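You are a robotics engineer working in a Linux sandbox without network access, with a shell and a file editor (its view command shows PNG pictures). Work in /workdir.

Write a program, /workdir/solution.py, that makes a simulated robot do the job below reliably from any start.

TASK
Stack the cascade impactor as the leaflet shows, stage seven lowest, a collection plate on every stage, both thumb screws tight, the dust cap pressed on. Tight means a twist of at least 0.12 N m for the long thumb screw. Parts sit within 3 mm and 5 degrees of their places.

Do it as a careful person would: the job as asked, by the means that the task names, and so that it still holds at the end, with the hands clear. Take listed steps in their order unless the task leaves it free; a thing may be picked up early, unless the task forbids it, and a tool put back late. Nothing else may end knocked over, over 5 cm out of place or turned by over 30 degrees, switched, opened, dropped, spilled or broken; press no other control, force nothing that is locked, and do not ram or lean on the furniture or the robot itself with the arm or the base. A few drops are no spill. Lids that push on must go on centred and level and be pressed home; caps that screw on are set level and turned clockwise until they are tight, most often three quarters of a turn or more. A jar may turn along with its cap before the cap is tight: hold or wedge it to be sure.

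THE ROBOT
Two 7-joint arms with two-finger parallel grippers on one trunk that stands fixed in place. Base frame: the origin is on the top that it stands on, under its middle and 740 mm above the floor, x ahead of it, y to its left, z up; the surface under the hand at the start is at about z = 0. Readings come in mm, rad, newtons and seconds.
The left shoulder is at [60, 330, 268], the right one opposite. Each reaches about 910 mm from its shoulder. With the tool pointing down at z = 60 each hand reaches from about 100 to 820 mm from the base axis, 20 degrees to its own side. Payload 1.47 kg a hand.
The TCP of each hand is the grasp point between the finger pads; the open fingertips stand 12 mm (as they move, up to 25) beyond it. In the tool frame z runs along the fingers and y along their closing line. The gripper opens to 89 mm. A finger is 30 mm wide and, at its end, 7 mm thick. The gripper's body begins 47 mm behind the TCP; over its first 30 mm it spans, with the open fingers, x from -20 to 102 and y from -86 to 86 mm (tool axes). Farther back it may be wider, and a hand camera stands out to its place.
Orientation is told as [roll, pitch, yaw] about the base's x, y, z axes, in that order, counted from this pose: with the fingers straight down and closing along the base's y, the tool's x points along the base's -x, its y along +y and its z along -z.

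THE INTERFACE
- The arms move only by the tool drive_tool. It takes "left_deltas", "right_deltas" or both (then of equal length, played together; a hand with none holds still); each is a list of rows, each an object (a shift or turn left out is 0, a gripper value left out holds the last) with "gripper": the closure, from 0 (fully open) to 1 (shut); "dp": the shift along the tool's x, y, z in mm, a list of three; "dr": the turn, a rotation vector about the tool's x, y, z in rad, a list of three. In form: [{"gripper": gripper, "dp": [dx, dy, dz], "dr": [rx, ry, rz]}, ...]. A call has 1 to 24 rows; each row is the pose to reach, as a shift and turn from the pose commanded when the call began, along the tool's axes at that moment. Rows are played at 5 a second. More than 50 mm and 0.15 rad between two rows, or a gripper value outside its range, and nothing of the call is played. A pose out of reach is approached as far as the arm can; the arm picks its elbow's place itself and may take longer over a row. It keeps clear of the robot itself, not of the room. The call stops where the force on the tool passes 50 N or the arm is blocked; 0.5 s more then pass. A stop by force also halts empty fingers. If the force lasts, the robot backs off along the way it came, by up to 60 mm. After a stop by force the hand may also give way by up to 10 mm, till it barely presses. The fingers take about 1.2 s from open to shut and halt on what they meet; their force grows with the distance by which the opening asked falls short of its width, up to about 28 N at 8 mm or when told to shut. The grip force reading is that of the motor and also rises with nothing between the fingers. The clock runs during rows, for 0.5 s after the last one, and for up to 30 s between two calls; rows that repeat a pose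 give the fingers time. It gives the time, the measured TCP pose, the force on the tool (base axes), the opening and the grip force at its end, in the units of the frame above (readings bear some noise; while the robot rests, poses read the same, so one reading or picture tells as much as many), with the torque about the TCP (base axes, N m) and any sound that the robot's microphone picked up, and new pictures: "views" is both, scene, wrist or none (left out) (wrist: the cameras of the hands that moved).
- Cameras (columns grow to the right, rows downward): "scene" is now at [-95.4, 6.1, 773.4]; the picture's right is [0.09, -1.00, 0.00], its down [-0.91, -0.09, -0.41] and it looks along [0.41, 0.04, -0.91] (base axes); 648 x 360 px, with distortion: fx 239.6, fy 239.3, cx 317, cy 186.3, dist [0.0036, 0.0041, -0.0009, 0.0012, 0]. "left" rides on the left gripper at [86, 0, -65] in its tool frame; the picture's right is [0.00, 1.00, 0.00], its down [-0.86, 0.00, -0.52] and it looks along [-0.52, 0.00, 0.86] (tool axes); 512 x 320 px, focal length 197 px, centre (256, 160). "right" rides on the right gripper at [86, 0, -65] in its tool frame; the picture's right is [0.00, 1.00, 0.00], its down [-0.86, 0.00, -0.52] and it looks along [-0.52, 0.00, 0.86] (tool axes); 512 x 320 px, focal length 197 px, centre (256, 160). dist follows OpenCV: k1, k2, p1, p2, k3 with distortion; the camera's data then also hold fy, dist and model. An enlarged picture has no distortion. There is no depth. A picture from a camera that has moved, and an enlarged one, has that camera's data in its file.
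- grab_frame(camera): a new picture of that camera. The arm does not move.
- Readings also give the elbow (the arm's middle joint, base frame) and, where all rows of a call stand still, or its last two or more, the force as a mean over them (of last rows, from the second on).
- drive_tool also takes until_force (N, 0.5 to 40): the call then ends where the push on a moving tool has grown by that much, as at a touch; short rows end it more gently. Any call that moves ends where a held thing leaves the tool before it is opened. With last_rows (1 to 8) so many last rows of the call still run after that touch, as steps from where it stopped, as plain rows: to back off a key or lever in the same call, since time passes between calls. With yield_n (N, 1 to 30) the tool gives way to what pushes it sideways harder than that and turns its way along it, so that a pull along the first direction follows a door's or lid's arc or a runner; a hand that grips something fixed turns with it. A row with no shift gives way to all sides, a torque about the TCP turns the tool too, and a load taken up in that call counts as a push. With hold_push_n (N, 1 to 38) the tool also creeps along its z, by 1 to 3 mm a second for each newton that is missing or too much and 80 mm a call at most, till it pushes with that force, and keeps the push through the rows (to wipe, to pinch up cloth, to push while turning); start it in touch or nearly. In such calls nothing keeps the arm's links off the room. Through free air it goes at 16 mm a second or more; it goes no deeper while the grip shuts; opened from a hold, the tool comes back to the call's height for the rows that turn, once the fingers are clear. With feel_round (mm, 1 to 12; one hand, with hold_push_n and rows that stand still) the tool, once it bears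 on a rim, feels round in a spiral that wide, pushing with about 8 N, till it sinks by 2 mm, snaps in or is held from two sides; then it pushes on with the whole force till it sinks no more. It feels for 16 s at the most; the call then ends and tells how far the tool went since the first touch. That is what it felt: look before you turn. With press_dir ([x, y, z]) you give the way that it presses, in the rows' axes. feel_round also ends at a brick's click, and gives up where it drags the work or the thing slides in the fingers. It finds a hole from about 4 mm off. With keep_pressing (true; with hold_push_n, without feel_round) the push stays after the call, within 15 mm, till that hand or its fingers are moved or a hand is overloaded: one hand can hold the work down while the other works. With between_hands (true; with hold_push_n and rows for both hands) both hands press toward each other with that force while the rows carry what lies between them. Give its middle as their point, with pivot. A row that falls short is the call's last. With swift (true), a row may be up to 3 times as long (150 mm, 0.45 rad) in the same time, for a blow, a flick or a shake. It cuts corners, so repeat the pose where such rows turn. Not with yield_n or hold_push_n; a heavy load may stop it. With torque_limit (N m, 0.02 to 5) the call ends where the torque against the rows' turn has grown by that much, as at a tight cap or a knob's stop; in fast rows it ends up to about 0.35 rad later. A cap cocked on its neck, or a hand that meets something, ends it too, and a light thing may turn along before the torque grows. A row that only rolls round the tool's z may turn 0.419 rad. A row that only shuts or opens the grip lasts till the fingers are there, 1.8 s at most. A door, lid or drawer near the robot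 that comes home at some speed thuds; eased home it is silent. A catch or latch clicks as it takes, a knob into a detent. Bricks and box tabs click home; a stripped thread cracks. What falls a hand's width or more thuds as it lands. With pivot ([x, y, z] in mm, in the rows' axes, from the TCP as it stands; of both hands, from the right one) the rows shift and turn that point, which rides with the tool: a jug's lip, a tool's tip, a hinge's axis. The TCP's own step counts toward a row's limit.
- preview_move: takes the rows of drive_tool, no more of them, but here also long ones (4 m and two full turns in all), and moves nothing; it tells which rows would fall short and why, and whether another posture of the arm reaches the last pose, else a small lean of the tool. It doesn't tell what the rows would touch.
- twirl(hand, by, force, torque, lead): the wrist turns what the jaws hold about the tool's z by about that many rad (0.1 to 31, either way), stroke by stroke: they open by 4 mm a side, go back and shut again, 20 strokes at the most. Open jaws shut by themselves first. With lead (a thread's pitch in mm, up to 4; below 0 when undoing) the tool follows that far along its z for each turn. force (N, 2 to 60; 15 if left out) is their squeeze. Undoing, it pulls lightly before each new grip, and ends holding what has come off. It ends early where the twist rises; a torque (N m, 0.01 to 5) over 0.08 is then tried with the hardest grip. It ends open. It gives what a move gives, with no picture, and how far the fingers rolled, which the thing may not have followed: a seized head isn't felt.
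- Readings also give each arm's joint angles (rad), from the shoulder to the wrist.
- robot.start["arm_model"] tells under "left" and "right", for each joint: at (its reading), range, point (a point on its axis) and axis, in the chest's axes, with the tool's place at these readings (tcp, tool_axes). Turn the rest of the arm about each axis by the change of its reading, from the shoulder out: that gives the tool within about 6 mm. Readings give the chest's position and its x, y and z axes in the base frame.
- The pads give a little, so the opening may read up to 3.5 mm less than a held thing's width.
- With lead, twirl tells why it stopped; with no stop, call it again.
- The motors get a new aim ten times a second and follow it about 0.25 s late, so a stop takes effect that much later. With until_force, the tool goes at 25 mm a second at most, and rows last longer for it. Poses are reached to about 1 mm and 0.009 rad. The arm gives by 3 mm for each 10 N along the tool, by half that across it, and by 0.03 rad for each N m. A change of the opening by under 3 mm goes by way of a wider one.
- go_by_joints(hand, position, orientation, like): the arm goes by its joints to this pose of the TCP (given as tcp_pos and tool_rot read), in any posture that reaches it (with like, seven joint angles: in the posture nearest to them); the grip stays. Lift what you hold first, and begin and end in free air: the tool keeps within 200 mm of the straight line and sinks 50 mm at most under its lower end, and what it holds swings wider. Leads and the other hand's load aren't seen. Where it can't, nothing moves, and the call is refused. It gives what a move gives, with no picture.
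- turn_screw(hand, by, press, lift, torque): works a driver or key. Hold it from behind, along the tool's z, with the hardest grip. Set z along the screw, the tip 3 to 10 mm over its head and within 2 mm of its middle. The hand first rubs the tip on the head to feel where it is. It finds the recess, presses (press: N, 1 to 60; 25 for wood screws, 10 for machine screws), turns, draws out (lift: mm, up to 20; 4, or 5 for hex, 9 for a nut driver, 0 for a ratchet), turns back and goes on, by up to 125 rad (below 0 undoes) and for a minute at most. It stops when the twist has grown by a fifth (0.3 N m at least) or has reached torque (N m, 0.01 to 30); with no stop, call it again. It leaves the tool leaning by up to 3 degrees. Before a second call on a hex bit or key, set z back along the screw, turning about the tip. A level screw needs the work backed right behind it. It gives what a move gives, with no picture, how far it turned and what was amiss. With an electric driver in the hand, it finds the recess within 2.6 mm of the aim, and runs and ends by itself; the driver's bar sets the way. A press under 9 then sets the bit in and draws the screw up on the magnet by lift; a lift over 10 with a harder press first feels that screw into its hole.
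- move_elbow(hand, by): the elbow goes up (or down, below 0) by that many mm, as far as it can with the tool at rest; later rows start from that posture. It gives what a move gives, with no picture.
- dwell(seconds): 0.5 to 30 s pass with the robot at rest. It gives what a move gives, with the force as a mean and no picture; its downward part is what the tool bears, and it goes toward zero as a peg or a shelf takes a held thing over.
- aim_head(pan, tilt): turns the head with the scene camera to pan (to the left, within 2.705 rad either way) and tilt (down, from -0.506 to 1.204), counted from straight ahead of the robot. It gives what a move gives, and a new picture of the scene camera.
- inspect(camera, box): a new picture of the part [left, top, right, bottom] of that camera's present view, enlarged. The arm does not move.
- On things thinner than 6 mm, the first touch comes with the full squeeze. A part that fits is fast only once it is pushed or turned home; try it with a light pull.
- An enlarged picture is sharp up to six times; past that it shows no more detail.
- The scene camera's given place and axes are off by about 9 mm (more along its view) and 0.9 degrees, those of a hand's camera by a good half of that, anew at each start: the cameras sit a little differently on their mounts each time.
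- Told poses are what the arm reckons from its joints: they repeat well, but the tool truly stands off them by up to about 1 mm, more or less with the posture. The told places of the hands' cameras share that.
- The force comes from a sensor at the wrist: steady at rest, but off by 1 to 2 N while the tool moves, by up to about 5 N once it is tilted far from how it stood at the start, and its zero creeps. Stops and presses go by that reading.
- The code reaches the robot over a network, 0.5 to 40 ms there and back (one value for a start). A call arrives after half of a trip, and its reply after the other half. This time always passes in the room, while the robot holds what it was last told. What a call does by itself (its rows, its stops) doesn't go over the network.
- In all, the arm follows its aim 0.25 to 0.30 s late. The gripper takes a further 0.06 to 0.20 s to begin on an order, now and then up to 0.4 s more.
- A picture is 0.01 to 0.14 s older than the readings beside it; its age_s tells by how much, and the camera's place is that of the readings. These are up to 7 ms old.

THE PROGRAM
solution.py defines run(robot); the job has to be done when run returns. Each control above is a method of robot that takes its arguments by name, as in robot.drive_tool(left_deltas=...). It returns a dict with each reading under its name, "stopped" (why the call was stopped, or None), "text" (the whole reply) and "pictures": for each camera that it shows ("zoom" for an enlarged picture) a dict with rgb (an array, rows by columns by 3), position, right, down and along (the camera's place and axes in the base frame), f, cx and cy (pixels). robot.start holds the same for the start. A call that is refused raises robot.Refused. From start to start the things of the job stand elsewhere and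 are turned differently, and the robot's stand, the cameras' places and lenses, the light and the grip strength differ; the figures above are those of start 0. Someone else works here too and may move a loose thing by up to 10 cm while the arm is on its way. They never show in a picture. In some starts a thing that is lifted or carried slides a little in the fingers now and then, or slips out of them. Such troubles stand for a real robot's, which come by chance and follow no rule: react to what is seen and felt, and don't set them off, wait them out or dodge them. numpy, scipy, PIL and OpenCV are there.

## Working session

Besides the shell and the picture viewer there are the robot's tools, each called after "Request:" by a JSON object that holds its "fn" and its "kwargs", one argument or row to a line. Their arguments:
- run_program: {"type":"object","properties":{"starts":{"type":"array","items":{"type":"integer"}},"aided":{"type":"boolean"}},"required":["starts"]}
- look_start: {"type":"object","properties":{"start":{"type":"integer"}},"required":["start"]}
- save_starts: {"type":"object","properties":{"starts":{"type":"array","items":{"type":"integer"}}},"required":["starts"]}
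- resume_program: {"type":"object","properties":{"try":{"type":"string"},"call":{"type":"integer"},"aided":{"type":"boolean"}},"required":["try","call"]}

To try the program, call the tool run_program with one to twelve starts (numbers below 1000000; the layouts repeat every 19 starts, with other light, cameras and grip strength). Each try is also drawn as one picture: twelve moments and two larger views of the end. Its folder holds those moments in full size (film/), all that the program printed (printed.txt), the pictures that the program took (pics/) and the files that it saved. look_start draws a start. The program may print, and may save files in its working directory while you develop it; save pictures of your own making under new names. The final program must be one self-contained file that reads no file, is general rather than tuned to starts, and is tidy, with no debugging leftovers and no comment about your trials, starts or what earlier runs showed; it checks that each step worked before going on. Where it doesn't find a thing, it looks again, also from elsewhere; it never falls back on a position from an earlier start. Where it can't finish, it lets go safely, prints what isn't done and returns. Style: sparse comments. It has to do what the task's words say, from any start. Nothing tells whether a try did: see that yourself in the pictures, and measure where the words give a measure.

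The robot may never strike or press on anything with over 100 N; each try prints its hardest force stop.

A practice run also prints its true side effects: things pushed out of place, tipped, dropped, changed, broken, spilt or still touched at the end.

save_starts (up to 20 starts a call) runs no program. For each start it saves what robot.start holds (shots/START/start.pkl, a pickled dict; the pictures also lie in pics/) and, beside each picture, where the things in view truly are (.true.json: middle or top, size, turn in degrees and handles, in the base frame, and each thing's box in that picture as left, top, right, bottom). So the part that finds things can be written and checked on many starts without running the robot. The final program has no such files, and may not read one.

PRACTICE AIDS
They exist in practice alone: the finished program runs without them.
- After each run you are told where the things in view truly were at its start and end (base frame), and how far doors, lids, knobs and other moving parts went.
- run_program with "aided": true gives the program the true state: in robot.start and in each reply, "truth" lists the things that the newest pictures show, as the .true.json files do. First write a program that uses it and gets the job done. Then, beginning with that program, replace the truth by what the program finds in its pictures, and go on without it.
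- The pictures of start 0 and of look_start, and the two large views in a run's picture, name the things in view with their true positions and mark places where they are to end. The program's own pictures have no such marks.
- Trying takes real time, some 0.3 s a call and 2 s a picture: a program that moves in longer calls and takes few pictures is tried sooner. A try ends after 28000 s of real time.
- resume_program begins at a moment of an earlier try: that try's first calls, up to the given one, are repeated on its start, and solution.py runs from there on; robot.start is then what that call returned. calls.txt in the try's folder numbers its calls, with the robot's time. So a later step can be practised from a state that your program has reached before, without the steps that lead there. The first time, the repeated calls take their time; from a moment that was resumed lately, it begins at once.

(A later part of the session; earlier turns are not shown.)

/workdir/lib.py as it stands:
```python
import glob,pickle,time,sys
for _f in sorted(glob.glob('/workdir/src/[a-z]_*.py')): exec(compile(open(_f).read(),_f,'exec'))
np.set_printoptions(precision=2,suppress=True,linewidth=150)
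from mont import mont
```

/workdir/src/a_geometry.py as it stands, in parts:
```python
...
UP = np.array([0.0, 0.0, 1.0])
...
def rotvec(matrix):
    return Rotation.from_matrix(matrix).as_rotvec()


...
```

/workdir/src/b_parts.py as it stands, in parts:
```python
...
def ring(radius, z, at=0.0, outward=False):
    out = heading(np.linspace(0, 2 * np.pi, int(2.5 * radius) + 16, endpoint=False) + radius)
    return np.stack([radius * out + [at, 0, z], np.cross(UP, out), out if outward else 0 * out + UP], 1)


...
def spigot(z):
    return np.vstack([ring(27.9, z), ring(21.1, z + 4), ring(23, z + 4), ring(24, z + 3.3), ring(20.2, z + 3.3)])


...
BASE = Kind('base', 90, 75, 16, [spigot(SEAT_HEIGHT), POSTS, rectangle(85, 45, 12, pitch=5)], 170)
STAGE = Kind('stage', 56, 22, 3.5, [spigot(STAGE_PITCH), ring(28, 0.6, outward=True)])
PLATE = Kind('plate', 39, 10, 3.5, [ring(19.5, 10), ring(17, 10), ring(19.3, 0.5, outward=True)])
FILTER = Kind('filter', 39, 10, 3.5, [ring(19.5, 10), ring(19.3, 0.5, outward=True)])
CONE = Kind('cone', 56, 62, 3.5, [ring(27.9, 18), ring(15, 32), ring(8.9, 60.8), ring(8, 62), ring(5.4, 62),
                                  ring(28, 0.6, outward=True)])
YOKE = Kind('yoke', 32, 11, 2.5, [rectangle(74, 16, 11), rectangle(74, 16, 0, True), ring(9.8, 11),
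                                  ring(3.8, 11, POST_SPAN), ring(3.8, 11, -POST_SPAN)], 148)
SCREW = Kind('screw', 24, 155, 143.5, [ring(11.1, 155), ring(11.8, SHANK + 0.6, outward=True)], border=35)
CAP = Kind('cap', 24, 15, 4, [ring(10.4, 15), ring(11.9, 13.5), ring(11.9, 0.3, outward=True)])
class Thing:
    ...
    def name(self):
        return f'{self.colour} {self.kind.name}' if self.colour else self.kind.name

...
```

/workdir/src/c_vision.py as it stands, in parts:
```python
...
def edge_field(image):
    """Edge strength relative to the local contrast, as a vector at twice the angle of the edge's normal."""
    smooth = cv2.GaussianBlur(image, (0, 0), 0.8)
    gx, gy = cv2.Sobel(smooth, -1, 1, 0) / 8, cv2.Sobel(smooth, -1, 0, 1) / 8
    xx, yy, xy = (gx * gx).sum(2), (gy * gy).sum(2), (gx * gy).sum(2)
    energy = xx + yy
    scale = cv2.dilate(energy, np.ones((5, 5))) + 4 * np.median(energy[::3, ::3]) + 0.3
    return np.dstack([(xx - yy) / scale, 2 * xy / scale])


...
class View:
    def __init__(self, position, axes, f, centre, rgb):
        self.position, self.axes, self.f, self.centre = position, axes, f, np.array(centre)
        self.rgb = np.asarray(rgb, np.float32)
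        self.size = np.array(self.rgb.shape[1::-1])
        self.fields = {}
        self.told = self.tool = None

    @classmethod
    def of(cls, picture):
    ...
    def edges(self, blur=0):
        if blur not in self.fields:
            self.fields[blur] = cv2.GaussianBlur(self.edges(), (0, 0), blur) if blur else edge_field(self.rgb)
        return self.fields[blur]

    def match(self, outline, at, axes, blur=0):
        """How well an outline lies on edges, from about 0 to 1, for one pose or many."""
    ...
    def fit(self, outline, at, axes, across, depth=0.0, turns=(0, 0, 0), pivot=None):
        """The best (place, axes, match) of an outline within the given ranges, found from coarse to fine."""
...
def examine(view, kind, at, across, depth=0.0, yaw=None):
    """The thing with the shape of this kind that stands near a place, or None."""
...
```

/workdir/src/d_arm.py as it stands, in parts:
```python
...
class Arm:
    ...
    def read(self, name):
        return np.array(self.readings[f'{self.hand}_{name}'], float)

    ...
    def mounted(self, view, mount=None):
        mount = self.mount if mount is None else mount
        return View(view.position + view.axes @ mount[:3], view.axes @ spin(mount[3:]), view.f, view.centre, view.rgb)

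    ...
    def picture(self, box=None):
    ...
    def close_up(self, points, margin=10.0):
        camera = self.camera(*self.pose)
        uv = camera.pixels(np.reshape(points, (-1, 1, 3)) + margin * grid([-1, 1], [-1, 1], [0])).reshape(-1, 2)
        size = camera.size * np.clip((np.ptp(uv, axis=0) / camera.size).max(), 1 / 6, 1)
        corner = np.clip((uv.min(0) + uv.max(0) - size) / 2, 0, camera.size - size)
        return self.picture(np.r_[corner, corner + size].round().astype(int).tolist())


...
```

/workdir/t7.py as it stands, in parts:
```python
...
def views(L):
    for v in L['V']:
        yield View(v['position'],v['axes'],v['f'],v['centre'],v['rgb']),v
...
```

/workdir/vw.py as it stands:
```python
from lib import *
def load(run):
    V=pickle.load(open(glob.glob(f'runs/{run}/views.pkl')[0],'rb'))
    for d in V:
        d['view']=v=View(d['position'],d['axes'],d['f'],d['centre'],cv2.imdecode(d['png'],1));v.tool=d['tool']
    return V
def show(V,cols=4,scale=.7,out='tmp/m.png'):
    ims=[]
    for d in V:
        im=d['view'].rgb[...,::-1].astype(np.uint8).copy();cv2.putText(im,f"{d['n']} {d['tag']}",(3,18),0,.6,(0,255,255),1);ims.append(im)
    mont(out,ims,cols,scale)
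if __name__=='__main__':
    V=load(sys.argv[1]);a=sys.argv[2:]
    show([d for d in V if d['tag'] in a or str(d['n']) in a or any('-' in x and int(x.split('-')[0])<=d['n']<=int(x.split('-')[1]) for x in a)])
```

View /workdir/tmp/m.png

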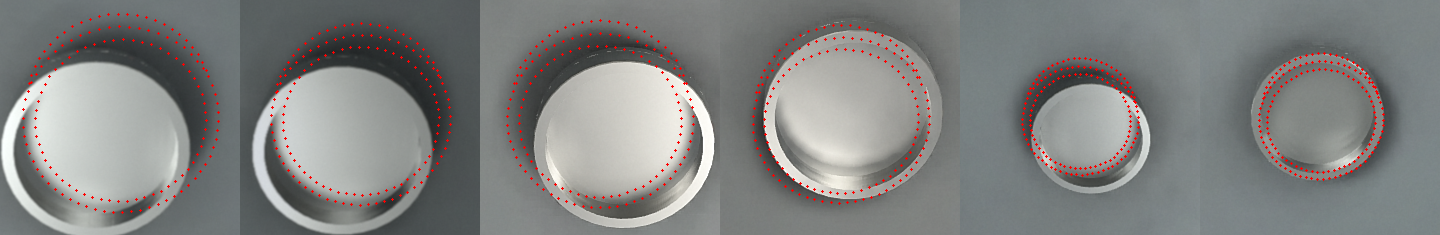

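```bash
cd /workdir && python3 - <<'E'
p='src/c_vision.py';s=open(p).read()
s=s.replace('''    return np.dstack([(xx - yy) / scale, 2 * xy / scale])
''','''    field = [(xx - yy) / scale, 2 * xy / scale]
    shading = [cv2.medianBlur((127.5 + 127 * part).astype(np.uint8), 13) / np.float32(127) - 1 for part in field]
    return np.dstack(field) - np.dstack(shading)
''')
open(p,'w').write(s)
E
OMP_NUM_THREADS=1 python3 t21.py; cat t7.py t11.py
```

```text
49
014_start80 65 stage 0.01 [0.44, 0.44, 0.44, 0.44] z-1.2 0.05s
014_start80 151 stage 0.02 [0.5, 0.5, 0.5, 0.5] z0.0 0.05s
014_start80 200 stage 0.02 [0.5, 0.5, 0.5, 0.5] z0.2 0.05s
014_start80 243 stage 0.02 [0.48, 0.48, 0.48, 0.48] z-1.3 0.05s
014_start80 381 stage 0.02 [0.48, 0.49, 0.48, 0.49] z0.0 0.05s
014_start80 531 screw 0.05 [0.53, 0.53, 0.54, 0.54] z8.4 0.02s
014_start80 537 screw 0.01 [0.54, 0.54, 0.54, 0.54] z8.0 0.02s
014_start80 546 screw 0.03 [0.54, 0.54, 0.54, 0.54] z8.3 0.02s
014_start80 551 screw 0.02 [0.51, 0.51, 0.51, 0.51] z7.8 0.02s
014_start80 556 screw 0.04 [0.54, 0.54, 0.54, 0.54] z8.1 0.02s
014_start80 561 screw 0.02 [0.51, 0.51, 0.51, 0.5] z7.9 0.02s
014_start80 566 screw 0.03 [0.53, 0.53, 0.53, 0.53] z7.9 0.02s
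014_start80 577 screw 0.02 [0.55, 0.55, 0.55, 0.55] z8.1 0.02s
014_start80 582 screw 0.03 [0.5, 0.5, 0.5, 0.49] z8.1 0.02s
015_start80 528 screw 0.05 [0.67, 0.67, 0.67, 0.67] z7.4 0.01s
015_start80 534 screw 0.05 [0.56, 0.56, 0.56, 0.56] z7.2 0.01s
015_start80 540 screw 0.05 [0.58, 0.58, 0.57, 0.58] z6.3 0.01s
015_start80 546 screw 0.07 [0.59, 0.58, 0.58, 0.58] z7.8 0.01s
015_start80 551 screw 0.06 [0.65, 0.65, 0.65, 0.65] z7.7 0.02s
013_start80 58 stage 0.02 [0.44, 0.44, 0.44, 0.44] z-1.1 0.05s
78 25 plate NONE [None, None, None, None]
78 27 plate NONE [None, None, None, None]
78 31 plate NONE [None, None, None, None]
78 33 plate NONE [None, None, None, None]
78 37 plate NONE [None, None, None, None]
78 39 plate NONE [None, 0.32, 0.31, 0.31]
from chk import *
from multiprocessing import Pool
def views(L):
    for v in L['V']:
        yield View(v['position'],v['axes'],v['f'],v['centre'],v['rgb']),v
class B0(Bench):
    def __init__(s,L): s.fixtures=L['fixtures'];s.readings={'head pan, tilt':[0,0]};s.things=[];s.stack=[];s.screw_stand=[]
def one(f):
    L=pickle.load(open(f,'rb'));b=B0(L);out=[]
    for k,(view,v) in enumerate(views(L)):
        for t in detect(view,lambda P:b.in_sight(view,P,v['spheres']),20):
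            uv=view.pixels(t.at+t.kind.height*UP*(1 if t.kind is SCREW else .5));r=int(max(t.kind.length*.75,30)/view.grain(t.at+t.kind.height*UP))
            crop=cv2.resize(cv2.getRectSubPix(v['rgb'],(2*r,2*r),tuple(uv)),(64,64),interpolation=cv2.INTER_AREA)
            out.append(dict(f=f,k=k,name=t.name,at=t.at,yaw=t.yaw,score=t.score,crop=crop,grain=view.grain(t.at),slope=apart(t.at,view.position)/view.position[2]))
    return out
if __name__=='__main__':
    with Pool(2) as p: R=p.map(one,sorted(glob.glob('runs/01[012]*/log.pkl')))
    pickle.dump(R,open('tmp/det.pkl','wb'))
from t7 import *
def one(f):
    L=pickle.load(open(f,'rb'));b=B0(L)
    if not L['V']: return None
    b.cells=grid([0.],[0.],[0.]);b.unseen=np.ones(1);n=None
    for k,(view,v) in enumerate(views(L)):
        if k==0:
            small=View(view.position,view.axes,view.f/3,(view.centre+.5)/3-.5,cv2.resize(view.rgb,None,fx=1/3,fy=1/3,interpolation=cv2.INTER_AREA))
            lf=find_leaflet(small);wall,facing=find_wall(small,*lf)
            b.fixtures = leaflet_blocks(*lf) + [block(wall + 500 * heading(facing), 2000, 0, (500, 2000), facing)]
        b.robot_spheres=lambda:v['spheres'];b.scan(view,k==0)
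        if n is None and all(len(b.named(x))>=PARTS.count(x) for x in PARTS): n=k+1
        if k>=5 and n: break
    things=[(t.kind.name,t.at,t.yaw,t.colour,t.score) for t in b.things]
    lay=int(f.split('start')[1].split('/')[0])%19
    print(lay,n,[(x,len(b.named(x))) for x in set(PARTS) if len(b.named(x))!=PARTS.count(x)],compare(things,L['T'])[1],[(t.name,*t.at[:2].round().astype(int).tolist()) for t in b.things if t.kind in(SCREW,CAP,YOKE,CONE)],flush=True)
    return lay,things,b.fixtures,b.screw_stand
with Pool(2) as p: R=p.map(one,sorted(glob.glob('runs/01[012]*/log.pkl')),1)
pickle.dump({r[0]:r[1:] for r in R if r},open('tmp/maps.pkl','wb'))
```

```bash
cd /workdir && cat > t22.py <<'E'
exec(open('t21.py').read().split('def one')[0])
for run,n,k,at,v in cases:
    if run=='78':
        f=v.fit(PLATE.outline,at,np.eye(3),26,30);s=examine(v,PLATE,at,26,30);print(n,f[0],f[2],s and s.at,v.position)
E
OMP_NUM_THREADS=1 python3 t22.py; grep -h calib runs/*/debug.txt | cut -c1-100; cp tmp/maps.pkl tmp/maps_old.pkl; time OMP_NUM_THREADS=1 python3 t11.py | cut -c1-250
```

```text
25 [276.56  53.2   12.86] 0.5688719749450684 [276.56  53.2   12.86] [344.43   0.61 305.34]
27 [276.36  53.86  12.51] 0.5653845071792603 [276.36  53.86  12.51] [344.33   0.71 215.54]
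31 [275.86  63.88  13.18] 0.5657219886779785 [275.86  63.88  13.18] [317.73 127.11 305.74]
33 [275.48  63.94  12.9 ] 0.5656127333641052 [275.48  63.94  12.9 ] [318.13 127.3  214.94]
37 [264.67  62.1   13.44] 0.6081368923187256 [264.67  62.1   13.44] [194.73  85.   304.89]
39 [264.41  61.81  13.21] 0.5686788558959961 [264.41  61.81  13.21] [195.23  84.   214.95]
30 calib right cap 6 [-0.69  1.31  6.8 ] [-1.85  4.22  3.11] [268.07  11.35  15.02] [-0.31 -0.39 -0.
39 calib right plate 6 [ 1.    2.59 18.08] [ 8.02 -5.97 -0.73] [277.01  59.82  10.03] [  0.46   0.49
30 calib right cap 6 [-0.67  1.31  6.94] [-1.66  4.12  3.41] [267.97  11.31  15.03] [ 0.33 -1.09 -0.
147 calib left orange stage 6 [ 1.2  -2.11  0.69] [-0.13  0.42  0.24] [443.77 347.48  22.02] [ 0.15 
39 calib right green stage 6 [-5.5  -1.51  3.72] [-6.66 -1.97  1.42] [ 371.09 -124.59   22.02] [-0.0
130 calib left yellow stage 6 [ 4.82  4.96 -4.29] [2.48 3.22 0.28] [  -0.16 -143.74   22.  ] [-2.49 multiprocessing.pool.RemoteTraceback: 
"""
Traceback (most recent call last):
  File "/workdir/t11.py", line 11, in one
    b.robot_spheres=lambda:v['spheres'];b.scan(view,k==0)
                                        ~~~~~~^^^^^^^^^^^
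  File "/workdir/src/e_bench.py", line 148, in scan
    self.note(found)
    ~~~~~~~~~^^^^^^^
  File "/workdir/src/e_bench.py", line 163, in note
    for stale in self.named(found.name)[::-1][self.lacking(found.name):]:
                                              ~~~~~~~~~~~~^^^^^^^^^^^^
  File "/workdir/src/e_bench.py", line 172, in lacking
    used = self.stack + [arm.load.thing for arm in self.arms if arm.load]
                                                   ^^^^^^^^^
AttributeError: 'B0' object has no attribute 'arms'. Did you mean: 'parks'?
"""

The above exception was the direct cause of the following exception:

Traceback (most recent call last):
  File "/workdir/t11.py", line 18, in <module>
    with Pool(2) as p: R=p.map(one,sorted(glob.glob('runs/01[012]*/log.pkl')),1)
                         ~~~~~^^^^^^^^^^^^^^^^^^^^^^^^^^^^^^^^^^^^^^^^^^^^^^^^^^
AttributeError: 'B0' object has no attribute 'arms'

real	0m53.572s
user	1m41.020s
sys	0m2.907s
```

```bash
cd /workdir && sed -i "s/s.things=\[\];s.stack=\[\]/s.things=[];s.arms=[];s.stack=[]/" t7.py && time OMP_NUM_THREADS=1 python3 t11.py | cut -c1-250
```

```text
1 2 [] 9.2 [('cap', 244, -139), ('yoke', 284, 61), ('cone', 327, -21), ('screw', -117, -79), ('screw', -53, -101)]
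0 2 [('plate', 8)] 15.5 [('cap', 284, -118), ('screw', -79, -126), ('screw', -26, -164), ('yoke', 304, 421), ('cone', 368, 324)]
2 3 [] 18.3 [('screw', 98, 141), ('screw', 33, 148), ('yoke', 331, 182), ('cap', 263, 389), ('cone', 509, 540)]
3 4 [] 20.4 [('yoke', 387, 385), ('cap', 398, -328), ('screw', 234, -295), ('screw', 176, -267), ('cone', 380, 113)]
4 3 [] 12.3 [('screw', -27, -196), ('screw', 38, -216), ('yoke', 346, 114), ('cone', 368, -13), ('cap', 270, 3)]
5 6 [] 14.2 [('screw', 78, -454), ('screw', 148, -423), ('cap', 296, -284), ('yoke', 312, 44), ('cone', 494, 119)]
6 7 [('plate', 8)] 11.6 [('screw', 558, -666), ('cap', 716, -578), ('screw', 591, -606), ('yoke', 478, -213), ('cone', 274, 36)]
7 4 [('plate', 6)] 14.2 [('screw', 141, 43), ('screw', 172, 1), ('cap', 47, -58), ('yoke', 391, 180), ('cone', 705, 228)]
8 8 [] 13.4 [('screw', 223, -134), ('screw', 158, -142), ('yoke', 355, 389), ('cap', 311, 260), ('cone', 366, 539)]
9 None [('plate', 5)] 14.2 [('screw', 74, -221), ('screw', 141, -213), ('cap', 400, 73), ('yoke', 318, 132), ('cone', 314, 379)]
10 None [('plate', 6)] 8.0 [('cap', 112, 9), ('yoke', 423, 191), ('screw', 46, -91), ('screw', 98, -134), ('cone', 605, 382)]
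11 3 [] 25.1 [('yoke', 408, 195), ('cone', 544, 169), ('cap', 184, 163), ('screw', 81, -59), ('screw', 101, -126)]
12 8 [] 13.7 [('screw', 69, -83), ('screw', 125, -119), ('yoke', 561, 232), ('cone', 590, 417), ('cap', 326, -54)]
14 4 [] 7.2 [('screw', 661, -580), ('screw', 611, -628), ('cap', 212, -499), ('cone', 389, -93), ('yoke', 355, -203)]
15 5 [] 12.1 [('cone', 380, 208), ('cap', 316, -257), ('screw', 189, -331), ('screw', 258, -332), ('yoke', 377, 45)]
16 None [('plate', 6)] 17.8 [('screw', -15, -113), ('screw', 30, -164), ('cap', 63, -94), ('cone', 658, 218), ('yoke', 320, 468)]
18 3 [] 11.6 [('screw', 675, -466), ('screw', 649, -527), ('cone', 223, 68), ('cap', 512, -654), ('yoke', 429, -228)]
17 None [('base', 0), ('filter', 2)] 16.5 [('screw', 220, -98), ('screw', 160, -119), ('yoke', 341, 372), ('cone', 347, 484), ('cap', 115, 42)]
real	2m41.569s
user	5m13.940s
sys	0m4.396s
```

```bash
cd /workdir && python3 - <<'E'
p='src/c_vision.py';s=open(p).read()
s=s.replace('''    field = [(xx - yy) / scale, 2 * xy / scale]
    shading = [cv2.medianBlur((127.5 + 127 * part).astype(np.uint8), 13) / np.float32(127) - 1 for part in field]
    return np.dstack(field) - np.dstack(shading)
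''','''    return np.dstack([(xx - yy) / scale, 2 * xy / scale])


def without_shadows(field):
    levels = (127.5 + 127 * field).astype(np.uint8)
    return field + 1 - np.dstack([cv2.medianBlur(part, 13) for part in cv2.split(levels)]) / np.float32(127)
''')
s=s.replace('''        self.told = self.tool = None
''','''        self.told = self.tool = None
        self.close = False
''')
s=s.replace('''        if blur not in self.fields:
            self.fields[blur] = cv2.GaussianBlur(self.edges(), (0, 0), blur) if blur else edge_field(self.rgb)
''','''        if not self.fields:
            self.fields[0] = without_shadows(edge_field(self.rgb)) if self.close else edge_field(self.rgb)
        if blur not in self.fields:
            self.fields[blur] = cv2.GaussianBlur(self.fields[0], (0, 0), blur)
''')
open(p,'w').write(s)
p='src/d_arm.py';s=open(p).read()
s=s.replace('''        return self.picture(np.r_[corner, corner + size].round().astype(int).tolist())
''','''        view = self.picture(np.r_[corner, corner + size].round().astype(int).tolist())
        view.close = True
        return view
''')
open(p,'w').write(s)
p='vw.py';s=open(p).read()
s=s.replace("v.tool=d['tool']","v.tool=d['tool'];v.close=v.f>200")
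open(p,'w').write(s)
E
cp tmp/maps.pkl tmp/maps_new.pkl; python3 - <<'E'
import pickle
a=pickle.load(open('/workdir/tmp/maps_old.pkl','rb'));b=pickle.load(open('/workdir/tmp/maps_new.pkl','rb'));a[5]=b[5];pickle.dump(a,open('/workdir/tmp/maps.pkl','wb'))
E
cat > t23.py <<'E'
from vw import *
import re
K={k.name:k for k in (BASE,STAGE,PLATE,FILTER,CONE,YOKE,SCREW,CAP)}
for run in('014_start80','014_start82'):
    V=load(run);seats={int(m[1]):np.array(m[2].split(),float) for m in [re.match(r'(\d+) seat \[([^\]]*)\]',l) for l in open(f'runs/{run}/debug.txt')] if m}
    for i,d in enumerate(V):
        v=d['view']
        if d['tag']=='check_load':
            k=K[d['load'][0].split()[-1]];tcp,ax=v.tool
            at,turned,sc=v.fit(k.outline,tcp+ax@d['load'][1],ax@d['load'][2],(14,1.5),8)
            t=v.fit(k.outline,at,turned,(2,.5),3,(0,.25,0))
            print(d['n'],k.name[:3],(at-tcp)@ax-d['load'][1],'%.2f | %.3f %.2f'%(sc,rotvec(turned.T@t[1])[1],t[2]),end=' ')
            if V[i+1]['tag']!='locate_seat': print()
        if d['tag']=='locate_seat':
            s=seats[d['n']].copy();s[2]=34+18*round((s[2]-34)/18)
            seat,_,sc=v.fit(spigot(0),s,np.eye(3),7,4);print('| seat',seat[:2],'%.1f %.2f'%(seat[2]-s[2],sc),end=' ')
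        if d['tag']=='stack_part':
            g=seat+2*UP*(k in(PLATE,FILTER));at,_,sc=v.fit(k.outline,g,np.eye(3),7,0);a2=v.fit(k.outline,g,np.eye(3),7,6)[0];print('| after',(at-g)[:2],'%.1f %.2f'%((a2-g)[2],sc))
E
OMP_NUM_THREADS=1 python3 t23.py
```

```text
43 fil [-1.12  0.27  1.4 ] 0.42 | -0.020 0.49 | seat [258.12 164.47] -1.3 0.37 | after [0.35 0.8 ] 0.3 0.42
73 sta [-0.5   0.23  0.86] 0.43 | -0.004 0.43 | seat [257.93 164.55] -1.2 0.40 | after [-0.16  0.49] -0.1 0.51
118 pla [-9.41  0.28  0.39] 0.47 | 0.002 0.48 | seat [257.89 164.99] -1.0 0.52 | after [0.82 2.5 ] 1.8 0.45
159 sta [ 0.15  0.3  -0.54] 0.42 | -0.011 0.46 | seat [258.   165.27] 0.1 0.28 | after [0.08 0.44] 0.6 0.46
183 pla [0.71 0.29 0.72] 0.49 | -0.003 0.50 | seat [257.87 164.82] -1.5 0.54 | after [-0.34  0.32] 2.1 0.44
209 sta [-0.35  0.28 -0.52] 0.44 | -0.006 0.46 | seat [258.21 165.57] 0.3 0.38 | after [-0.2   0.42] -0.2 0.46
230 pla [-0.2   0.25  0.93] 0.50 | 0.000 0.50 | seat [258.37 165.25] -1.4 0.54 | after [-0.33 -0.14] 1.9 0.45
252 sta [-0.92  0.23  1.22] 0.45 | -0.005 0.46 | seat [258.13 165.33] -1.6 0.38 | after [0.34 0.36] 0.4 0.54
277 pla [-0.2   0.24  0.76] 0.50 | -0.000 0.50 | seat [258.68 165.99] -1.6 0.56 | after [-0.64  0.06] 1.9 0.44
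299 sta [ 0.19  0.29 -0.25] 0.44 | -0.002 0.44 | seat [258.58 166.57] 0.1 0.38 | after [ 0.43 -0.15] 0.2 0.53
321 pla [ 1.31  0.26 -1.07] 0.37 | -0.013 0.40 | seat [259.08 166.69] 0.3 0.54 | after [-0.24  0.55] 2.3 0.38
346 sta [-0.02  0.3  -0.47] 0.46 | -0.003 0.46 | seat [259.03 166.63] 0.4 0.40 | after [ 0.35 -0.16] -0.2 0.48
368 pla [ 1.01  0.22 -0.91] 0.37 | 0.013 0.41 | seat [259.3  166.51] 0.1 0.52 | after [-0.33  0.78] 2.6 0.33
390 sta [ 0.54  0.31 -0.29] 0.42 | -0.008 0.45 | seat [259.13 166.79] 0.2 0.38 | after [ 0.02 -0.14] 0.3 0.45
430 pla [ 1.3   0.31 -1.68] 0.52 | 0.001 0.52 
454 pla [-0.44  0.24  0.75] 0.52 | -0.000 0.52 | seat [259.31 166.19] -1.5 0.55 | after [-0.49 -0.33] 2.3 0.40
483 con [-0.13  0.28  1.15] 0.26 | 0.000 0.26 | seat [258.94 165.84] -1.5 0.39 | after [-0.35  0.3 ] 1.2 0.46
509 yok [-0.56  0.26  1.76] 0.51 | -0.003 0.51 
56 fil [-0.25  0.2   0.1 ] 0.41 | -0.020 0.48 | seat [ 334.84 -307.09] 0.2 0.53 | after [ 0.93 -0.3 ] 1.8 0.33
78 sta [ 0.14  0.09 -0.62] 0.49 | -0.002 0.49 | seat [ 335.35 -307.  ] 0.1 0.45 | after [ 0.27 -0.1 ] 0.4 0.57
102 pla [-5.3   0.06 -0.68] 0.49 | 0.002 0.49 | seat [ 335.81 -307.18] 0.3 0.56 | after [0.02 0.11] 1.9 0.43
144 sta [ 0.39 -0.84 -0.43] 0.44 | -0.003 0.44 | seat [ 335.86 -306.57] 0.5 0.32 | after [-0.61 -0.38] -0.2 0.50
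169 pla [ 0.8   0.04 -1.63] 0.49 | -0.002 0.50 | seat [ 335.28 -307.34] 0.4 0.60 | after [-0.17 -0.01] 1.6 0.45
191 sta [ 0.5   0.09 -0.74] 0.53 | -0.005 0.54 | seat [ 335.17 -307.22] 0.2 0.42 | after [-0.11 -0.5 ] 0.2 0.60
213 pla [ 0.6   0.02 -1.41] 0.48 | 0.000 0.48 | seat [ 335.14 -307.65] 0.2 0.62 | after [0.05 0.35] 1.8 0.45
239 sta [ 0.58  0.06 -1.1 ] 0.51 | -0.003 0.52 | seat [ 335.05 -307.68] 0.2 0.43 | after [0.51 0.06] 0.0 0.61
261 pla [ 1.06  0.05 -1.65] 0.49 | 0.000 0.49 | seat [ 335.17 -307.83] 0.5 0.61 | after [-0.41  0.27] 1.7 0.46
```

```bash
cd /workdir && cat > t24.py <<'E'
from vw import *
V=load('014_start82');P=[d['view'] for d in V if d['n'] in(92,160,204,252)]
G=[(481,-389),(250,-472),(340,-514),(463,-471)]
F=[v.fit(PLATE.outline,np.r_[g,0.],np.eye(3),8,0)[0] for v,g in zip(P,G)]
for rs in (np.arange(16.8,17.8,.1),np.arange(19.2,20,.1)):
    print([(round(r,1),round(np.mean([v.fit(ring(r,10),f,np.eye(3),.6)[2] for v,f in zip(P,F)]),2)) for r in rs])
V=load('014_start80');P=[d['view'] for d in V if d['tag']=='calibrate'][:6]
show([d for d in V if d['tag']=='calibrate'][1:6:2],3,.8)
import json
for f in glob.glob('shots/*/pics/*.true.json'):
    for t in (lambda j:j if isinstance(j,list) else j.get('things',[]))(json.load(open(f))):
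        if 'cap' in t['name']: print(t);sys.exit()
E
OMP_NUM_THREADS=1 python3 t24.py | sed 's/np.float64//g'
```

```text
[((16.8), (0.29)), ((16.9), (0.32)), ((17.0), (0.38)), ((17.1), (0.51)), ((17.2), (0.58)), ((17.3), (0.5)), ((17.4), (0.35)), ((17.5), (0.3)), ((17.6), (0.28)), ((17.7), (0.26))]
[((19.2), (0.32)), ((19.3), (0.36)), ((19.4), (0.45)), ((19.5), (0.63)), ((19.6), (0.78)), ((19.7), (0.75)), ((19.8), (0.57)), ((19.9), (0.41)), ((20.0), (0.34))]
```

View /workdir/tmp/m.png

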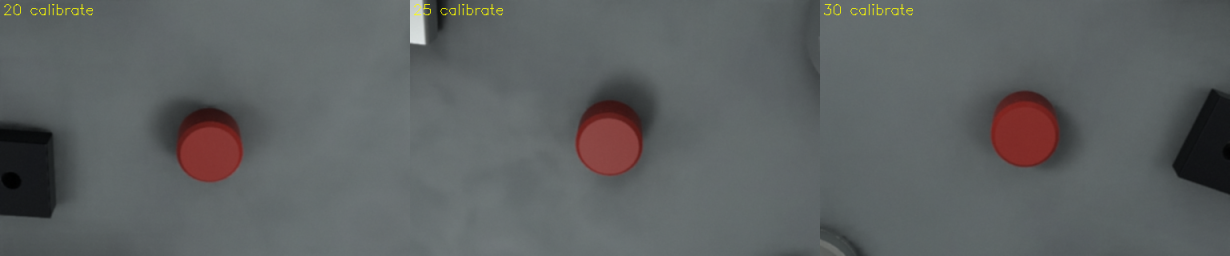

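```bash
cd /workdir && cat > t24.py <<'E'
from vw import *
V=load('014_start80');P=[d['view'] for d in V if d['tag']=='calibrate'][:6]
at=np.array([268,11.3,-1.3]);R=[]
for H in (15,15.5,16,16.5):
  for r in (11.5,11.7,11.9,12.1):
    for c in (1,1.3,1.6):
        o=np.vstack([ring(r-c,H),ring(r,H-c),ring(r,.3,outward=True)]);F=[v.fit(o,at,np.eye(3),1.5) for v in P]
        R.append((round(np.mean([f[2] for f in F]),3),H,r,c,round(np.std([f[0] for f in F],0).max(),2)))
for r in sorted(R)[::-1][:8]: print(*r)
E
OMP_NUM_THREADS=1 python3 t24.py; grep -h -o "'name': 'dust cap'[^}]*" -r runs/*/printed.txt | head -2; python3 - <<'E'
import pickle,glob
for f in glob.glob('/workdir/runs/*/views.pkl'):
    for d in pickle.load(open(f,'rb')):
        for t in d['truth'] or []:
            if 'cap' in t['name']: print(t);raise SystemExit
E
```

```text
0.224 15 11.5 1 1.06
0.213 15 11.5 1.3 0.98
0.211 15.5 11.5 1 1.15
0.21 15 12.1 1 1.25
0.208 15 12.1 1.3 1.27
0.206 15.5 11.5 1.3 1.07
0.203 15.5 12.1 1 1.29
0.201 15 12.1 1.6 1.27
```

```bash
cd /workdir && cat > t24.py <<'E'
from vw import *
V=load('014_start80');m=np.array([-.67,1.31,6.94,-1.66e-3,4.12e-3,3.41e-3]);P=[Arm.mounted(None,d['view'],m) for d in V if d['tag']=='calibrate'][:6]
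at=np.array([268,11.3,-1.3]);R=[]
for H in (15,15.5,16,16.5):
  for r in (11.5,11.7,11.9,12.1):
    for c in (1,1.3,1.6):
        o=np.vstack([ring(r-c,H),ring(r,H-c),ring(r,.3,outward=True)]);F=[v.fit(o,at,np.eye(3),2.5) for v in P]
        R.append((round(np.mean([f[2] for f in F]),3),H,r,c,round(np.std([f[0] for f in F],0).max(),2)))
for r in sorted(R)[::-1][:8]: print(*r)
E
OMP_NUM_THREADS=1 python3 t24.py
```

```text
0.742 15 12.1 1.6 0.4
0.742 15 11.9 1.3 0.38
0.731 15.5 11.9 1.3 0.29
0.72 15.5 11.9 1.6 0.28
0.716 15 11.9 1.6 0.36
0.708 15.5 12.1 1.6 0.32
0.706 16 11.9 1.6 0.18
0.704 16 11.9 1.3 0.19
```

```bash
cd /workdir && sed -n 175,245p runs/014_start82/calls.txt | awk '{printf "%s:%s(%.1f) ", $1,$4,$2-p; p=$2} END {print ""}'; ls runs/014_start82/film; cut -c1-250 runs/014_start82/debug.txt | tail -8
```

```text
175:drive_tool(219.2) 176:drive_tool(2.1) 177:inspect(0.0) 178:go_by_joints(2.1) 179:go_by_joints(2.3) 180:drive_tool(1.3) 181:grab_frame(0.0) 182:inspect(1.5) 183:drive_tool(0.7) 184:preview_move(0.0) 185:drive_tool(1.4) 186:drive_tool(2.3) 187:drive_tool(2.0) 188:drive_tool(2.6) 189:go_by_joints(1.2) 190:go_by_joints(2.1) 191:inspect(0.0) 192:inspect(0.1) 193:drive_tool(0.8) 194:drive_tool(1.7) 195:drive_tool(1.8) 196:drive_tool(3.5) 197:drive_tool(1.1) 198:drive_tool(2.1) 199:inspect(0.0) 200:go_by_joints(1.8) 201:go_by_joints(1.5) 202:drive_tool(1.3) 203:grab_frame(0.0) 204:inspect(1.5) 205:drive_tool(0.7) 206:preview_move(0.1) 207:drive_tool(1.3) 208:drive_tool(2.5) 209:drive_tool(1.8) 210:drive_tool(2.6) 211:go_by_joints(1.2) 212:go_by_joints(1.5) 213:inspect(0.0) 214:inspect(0.1) 215:drive_tool(0.7) 216:drive_tool(1.7) 217:drive_tool(1.8) 218:drive_tool(0.7) 219:drive_tool(0.7) 220:drive_tool(0.7) 221:drive_tool(0.8) 222:drive_tool(2.3) 223:drive_tool(1.3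) 224:drive_tool(2.1) 225:inspect(0.0) 226:go_by_joints(2.1) 227:go_by_joints(1.3) 228:drive_tool(1.3) 229:grab_frame(0.0) 230:inspect(2.1) 231:drive_tool(0.8) 232:preview_move(0.0) 233:drive_tool(1.3) 234:drive_tool(2.6) 235:drive_tool(1.5) 236:drive_tool(2.5) 237:go_by_joints(1.2) 238:go_by_joints(2.1) 239:inspect(0.0) 240:inspect(0.1) 241:drive_tool(1.5) 242:drive_tool(1.7) 243:drive_tool(1.8) 244:drive_tool(3.5) 245:drive_tool(1.1) 
00_0s.png
01_27s.png
02_43s.png
03_68s.png
04_85s.png
05_108s.png
06_132s.png
07_169s.png
08_201s.png
09_252s.png
10_298s.png
11_367s.png
269    * drive_tool right stopped in row 9 (right hand): the force on the tool changed by as much as was asked; the commanded pose now lies on the row's line, as far along as the tool got
269 placed plate gap 0.87 [-0.4  0.   0.9] [0.08 0.35 0.87]
272 STATE
275 BLOCKED go_by_joints refused: it found no way there; nothing moved left [  -1.27 -142.4    25.11] [ 1.2   0.15  0.51  2.15 -0.1   0.86  0.2 ] 0.4 from [ 1.14 -0.45  0.03  1.3   0.01  2.29 -0.03] other [ 2.68 -0.45  0.05  1.3   0.03  2.29 -0.05]
278 BLOCKED go_by_joints refused: it found no way there; nothing moved left [  -1.27 -142.4    25.11] [ 1.2   0.15  0.51  2.15 -0.1   0.86  0.2 ] 0.4 from [ 1.14 -0.45  0.03  1.3   0.01  2.29 -0.03] other [ 2.68 -0.45  0.05  1.3   0.03  2.29 -0.05]
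282 seen yellow stage left [  -1.27 -142.4     0.  ] ('yellow stage', array([  -0.21, -143.95,    0.09]), 0.71) cost 0.83 [ 1.29  0.4   0.4   2.21 -0.28  0.57 -1.76]
287 grip True 55.2 27.3 [ 0.  -0.2  0.4] [-0.02  0.38 -0.11]
288    * drive_tool left stopped in row 9 (left hand): the held thing left the tool; the commanded pose is now the measured one
```

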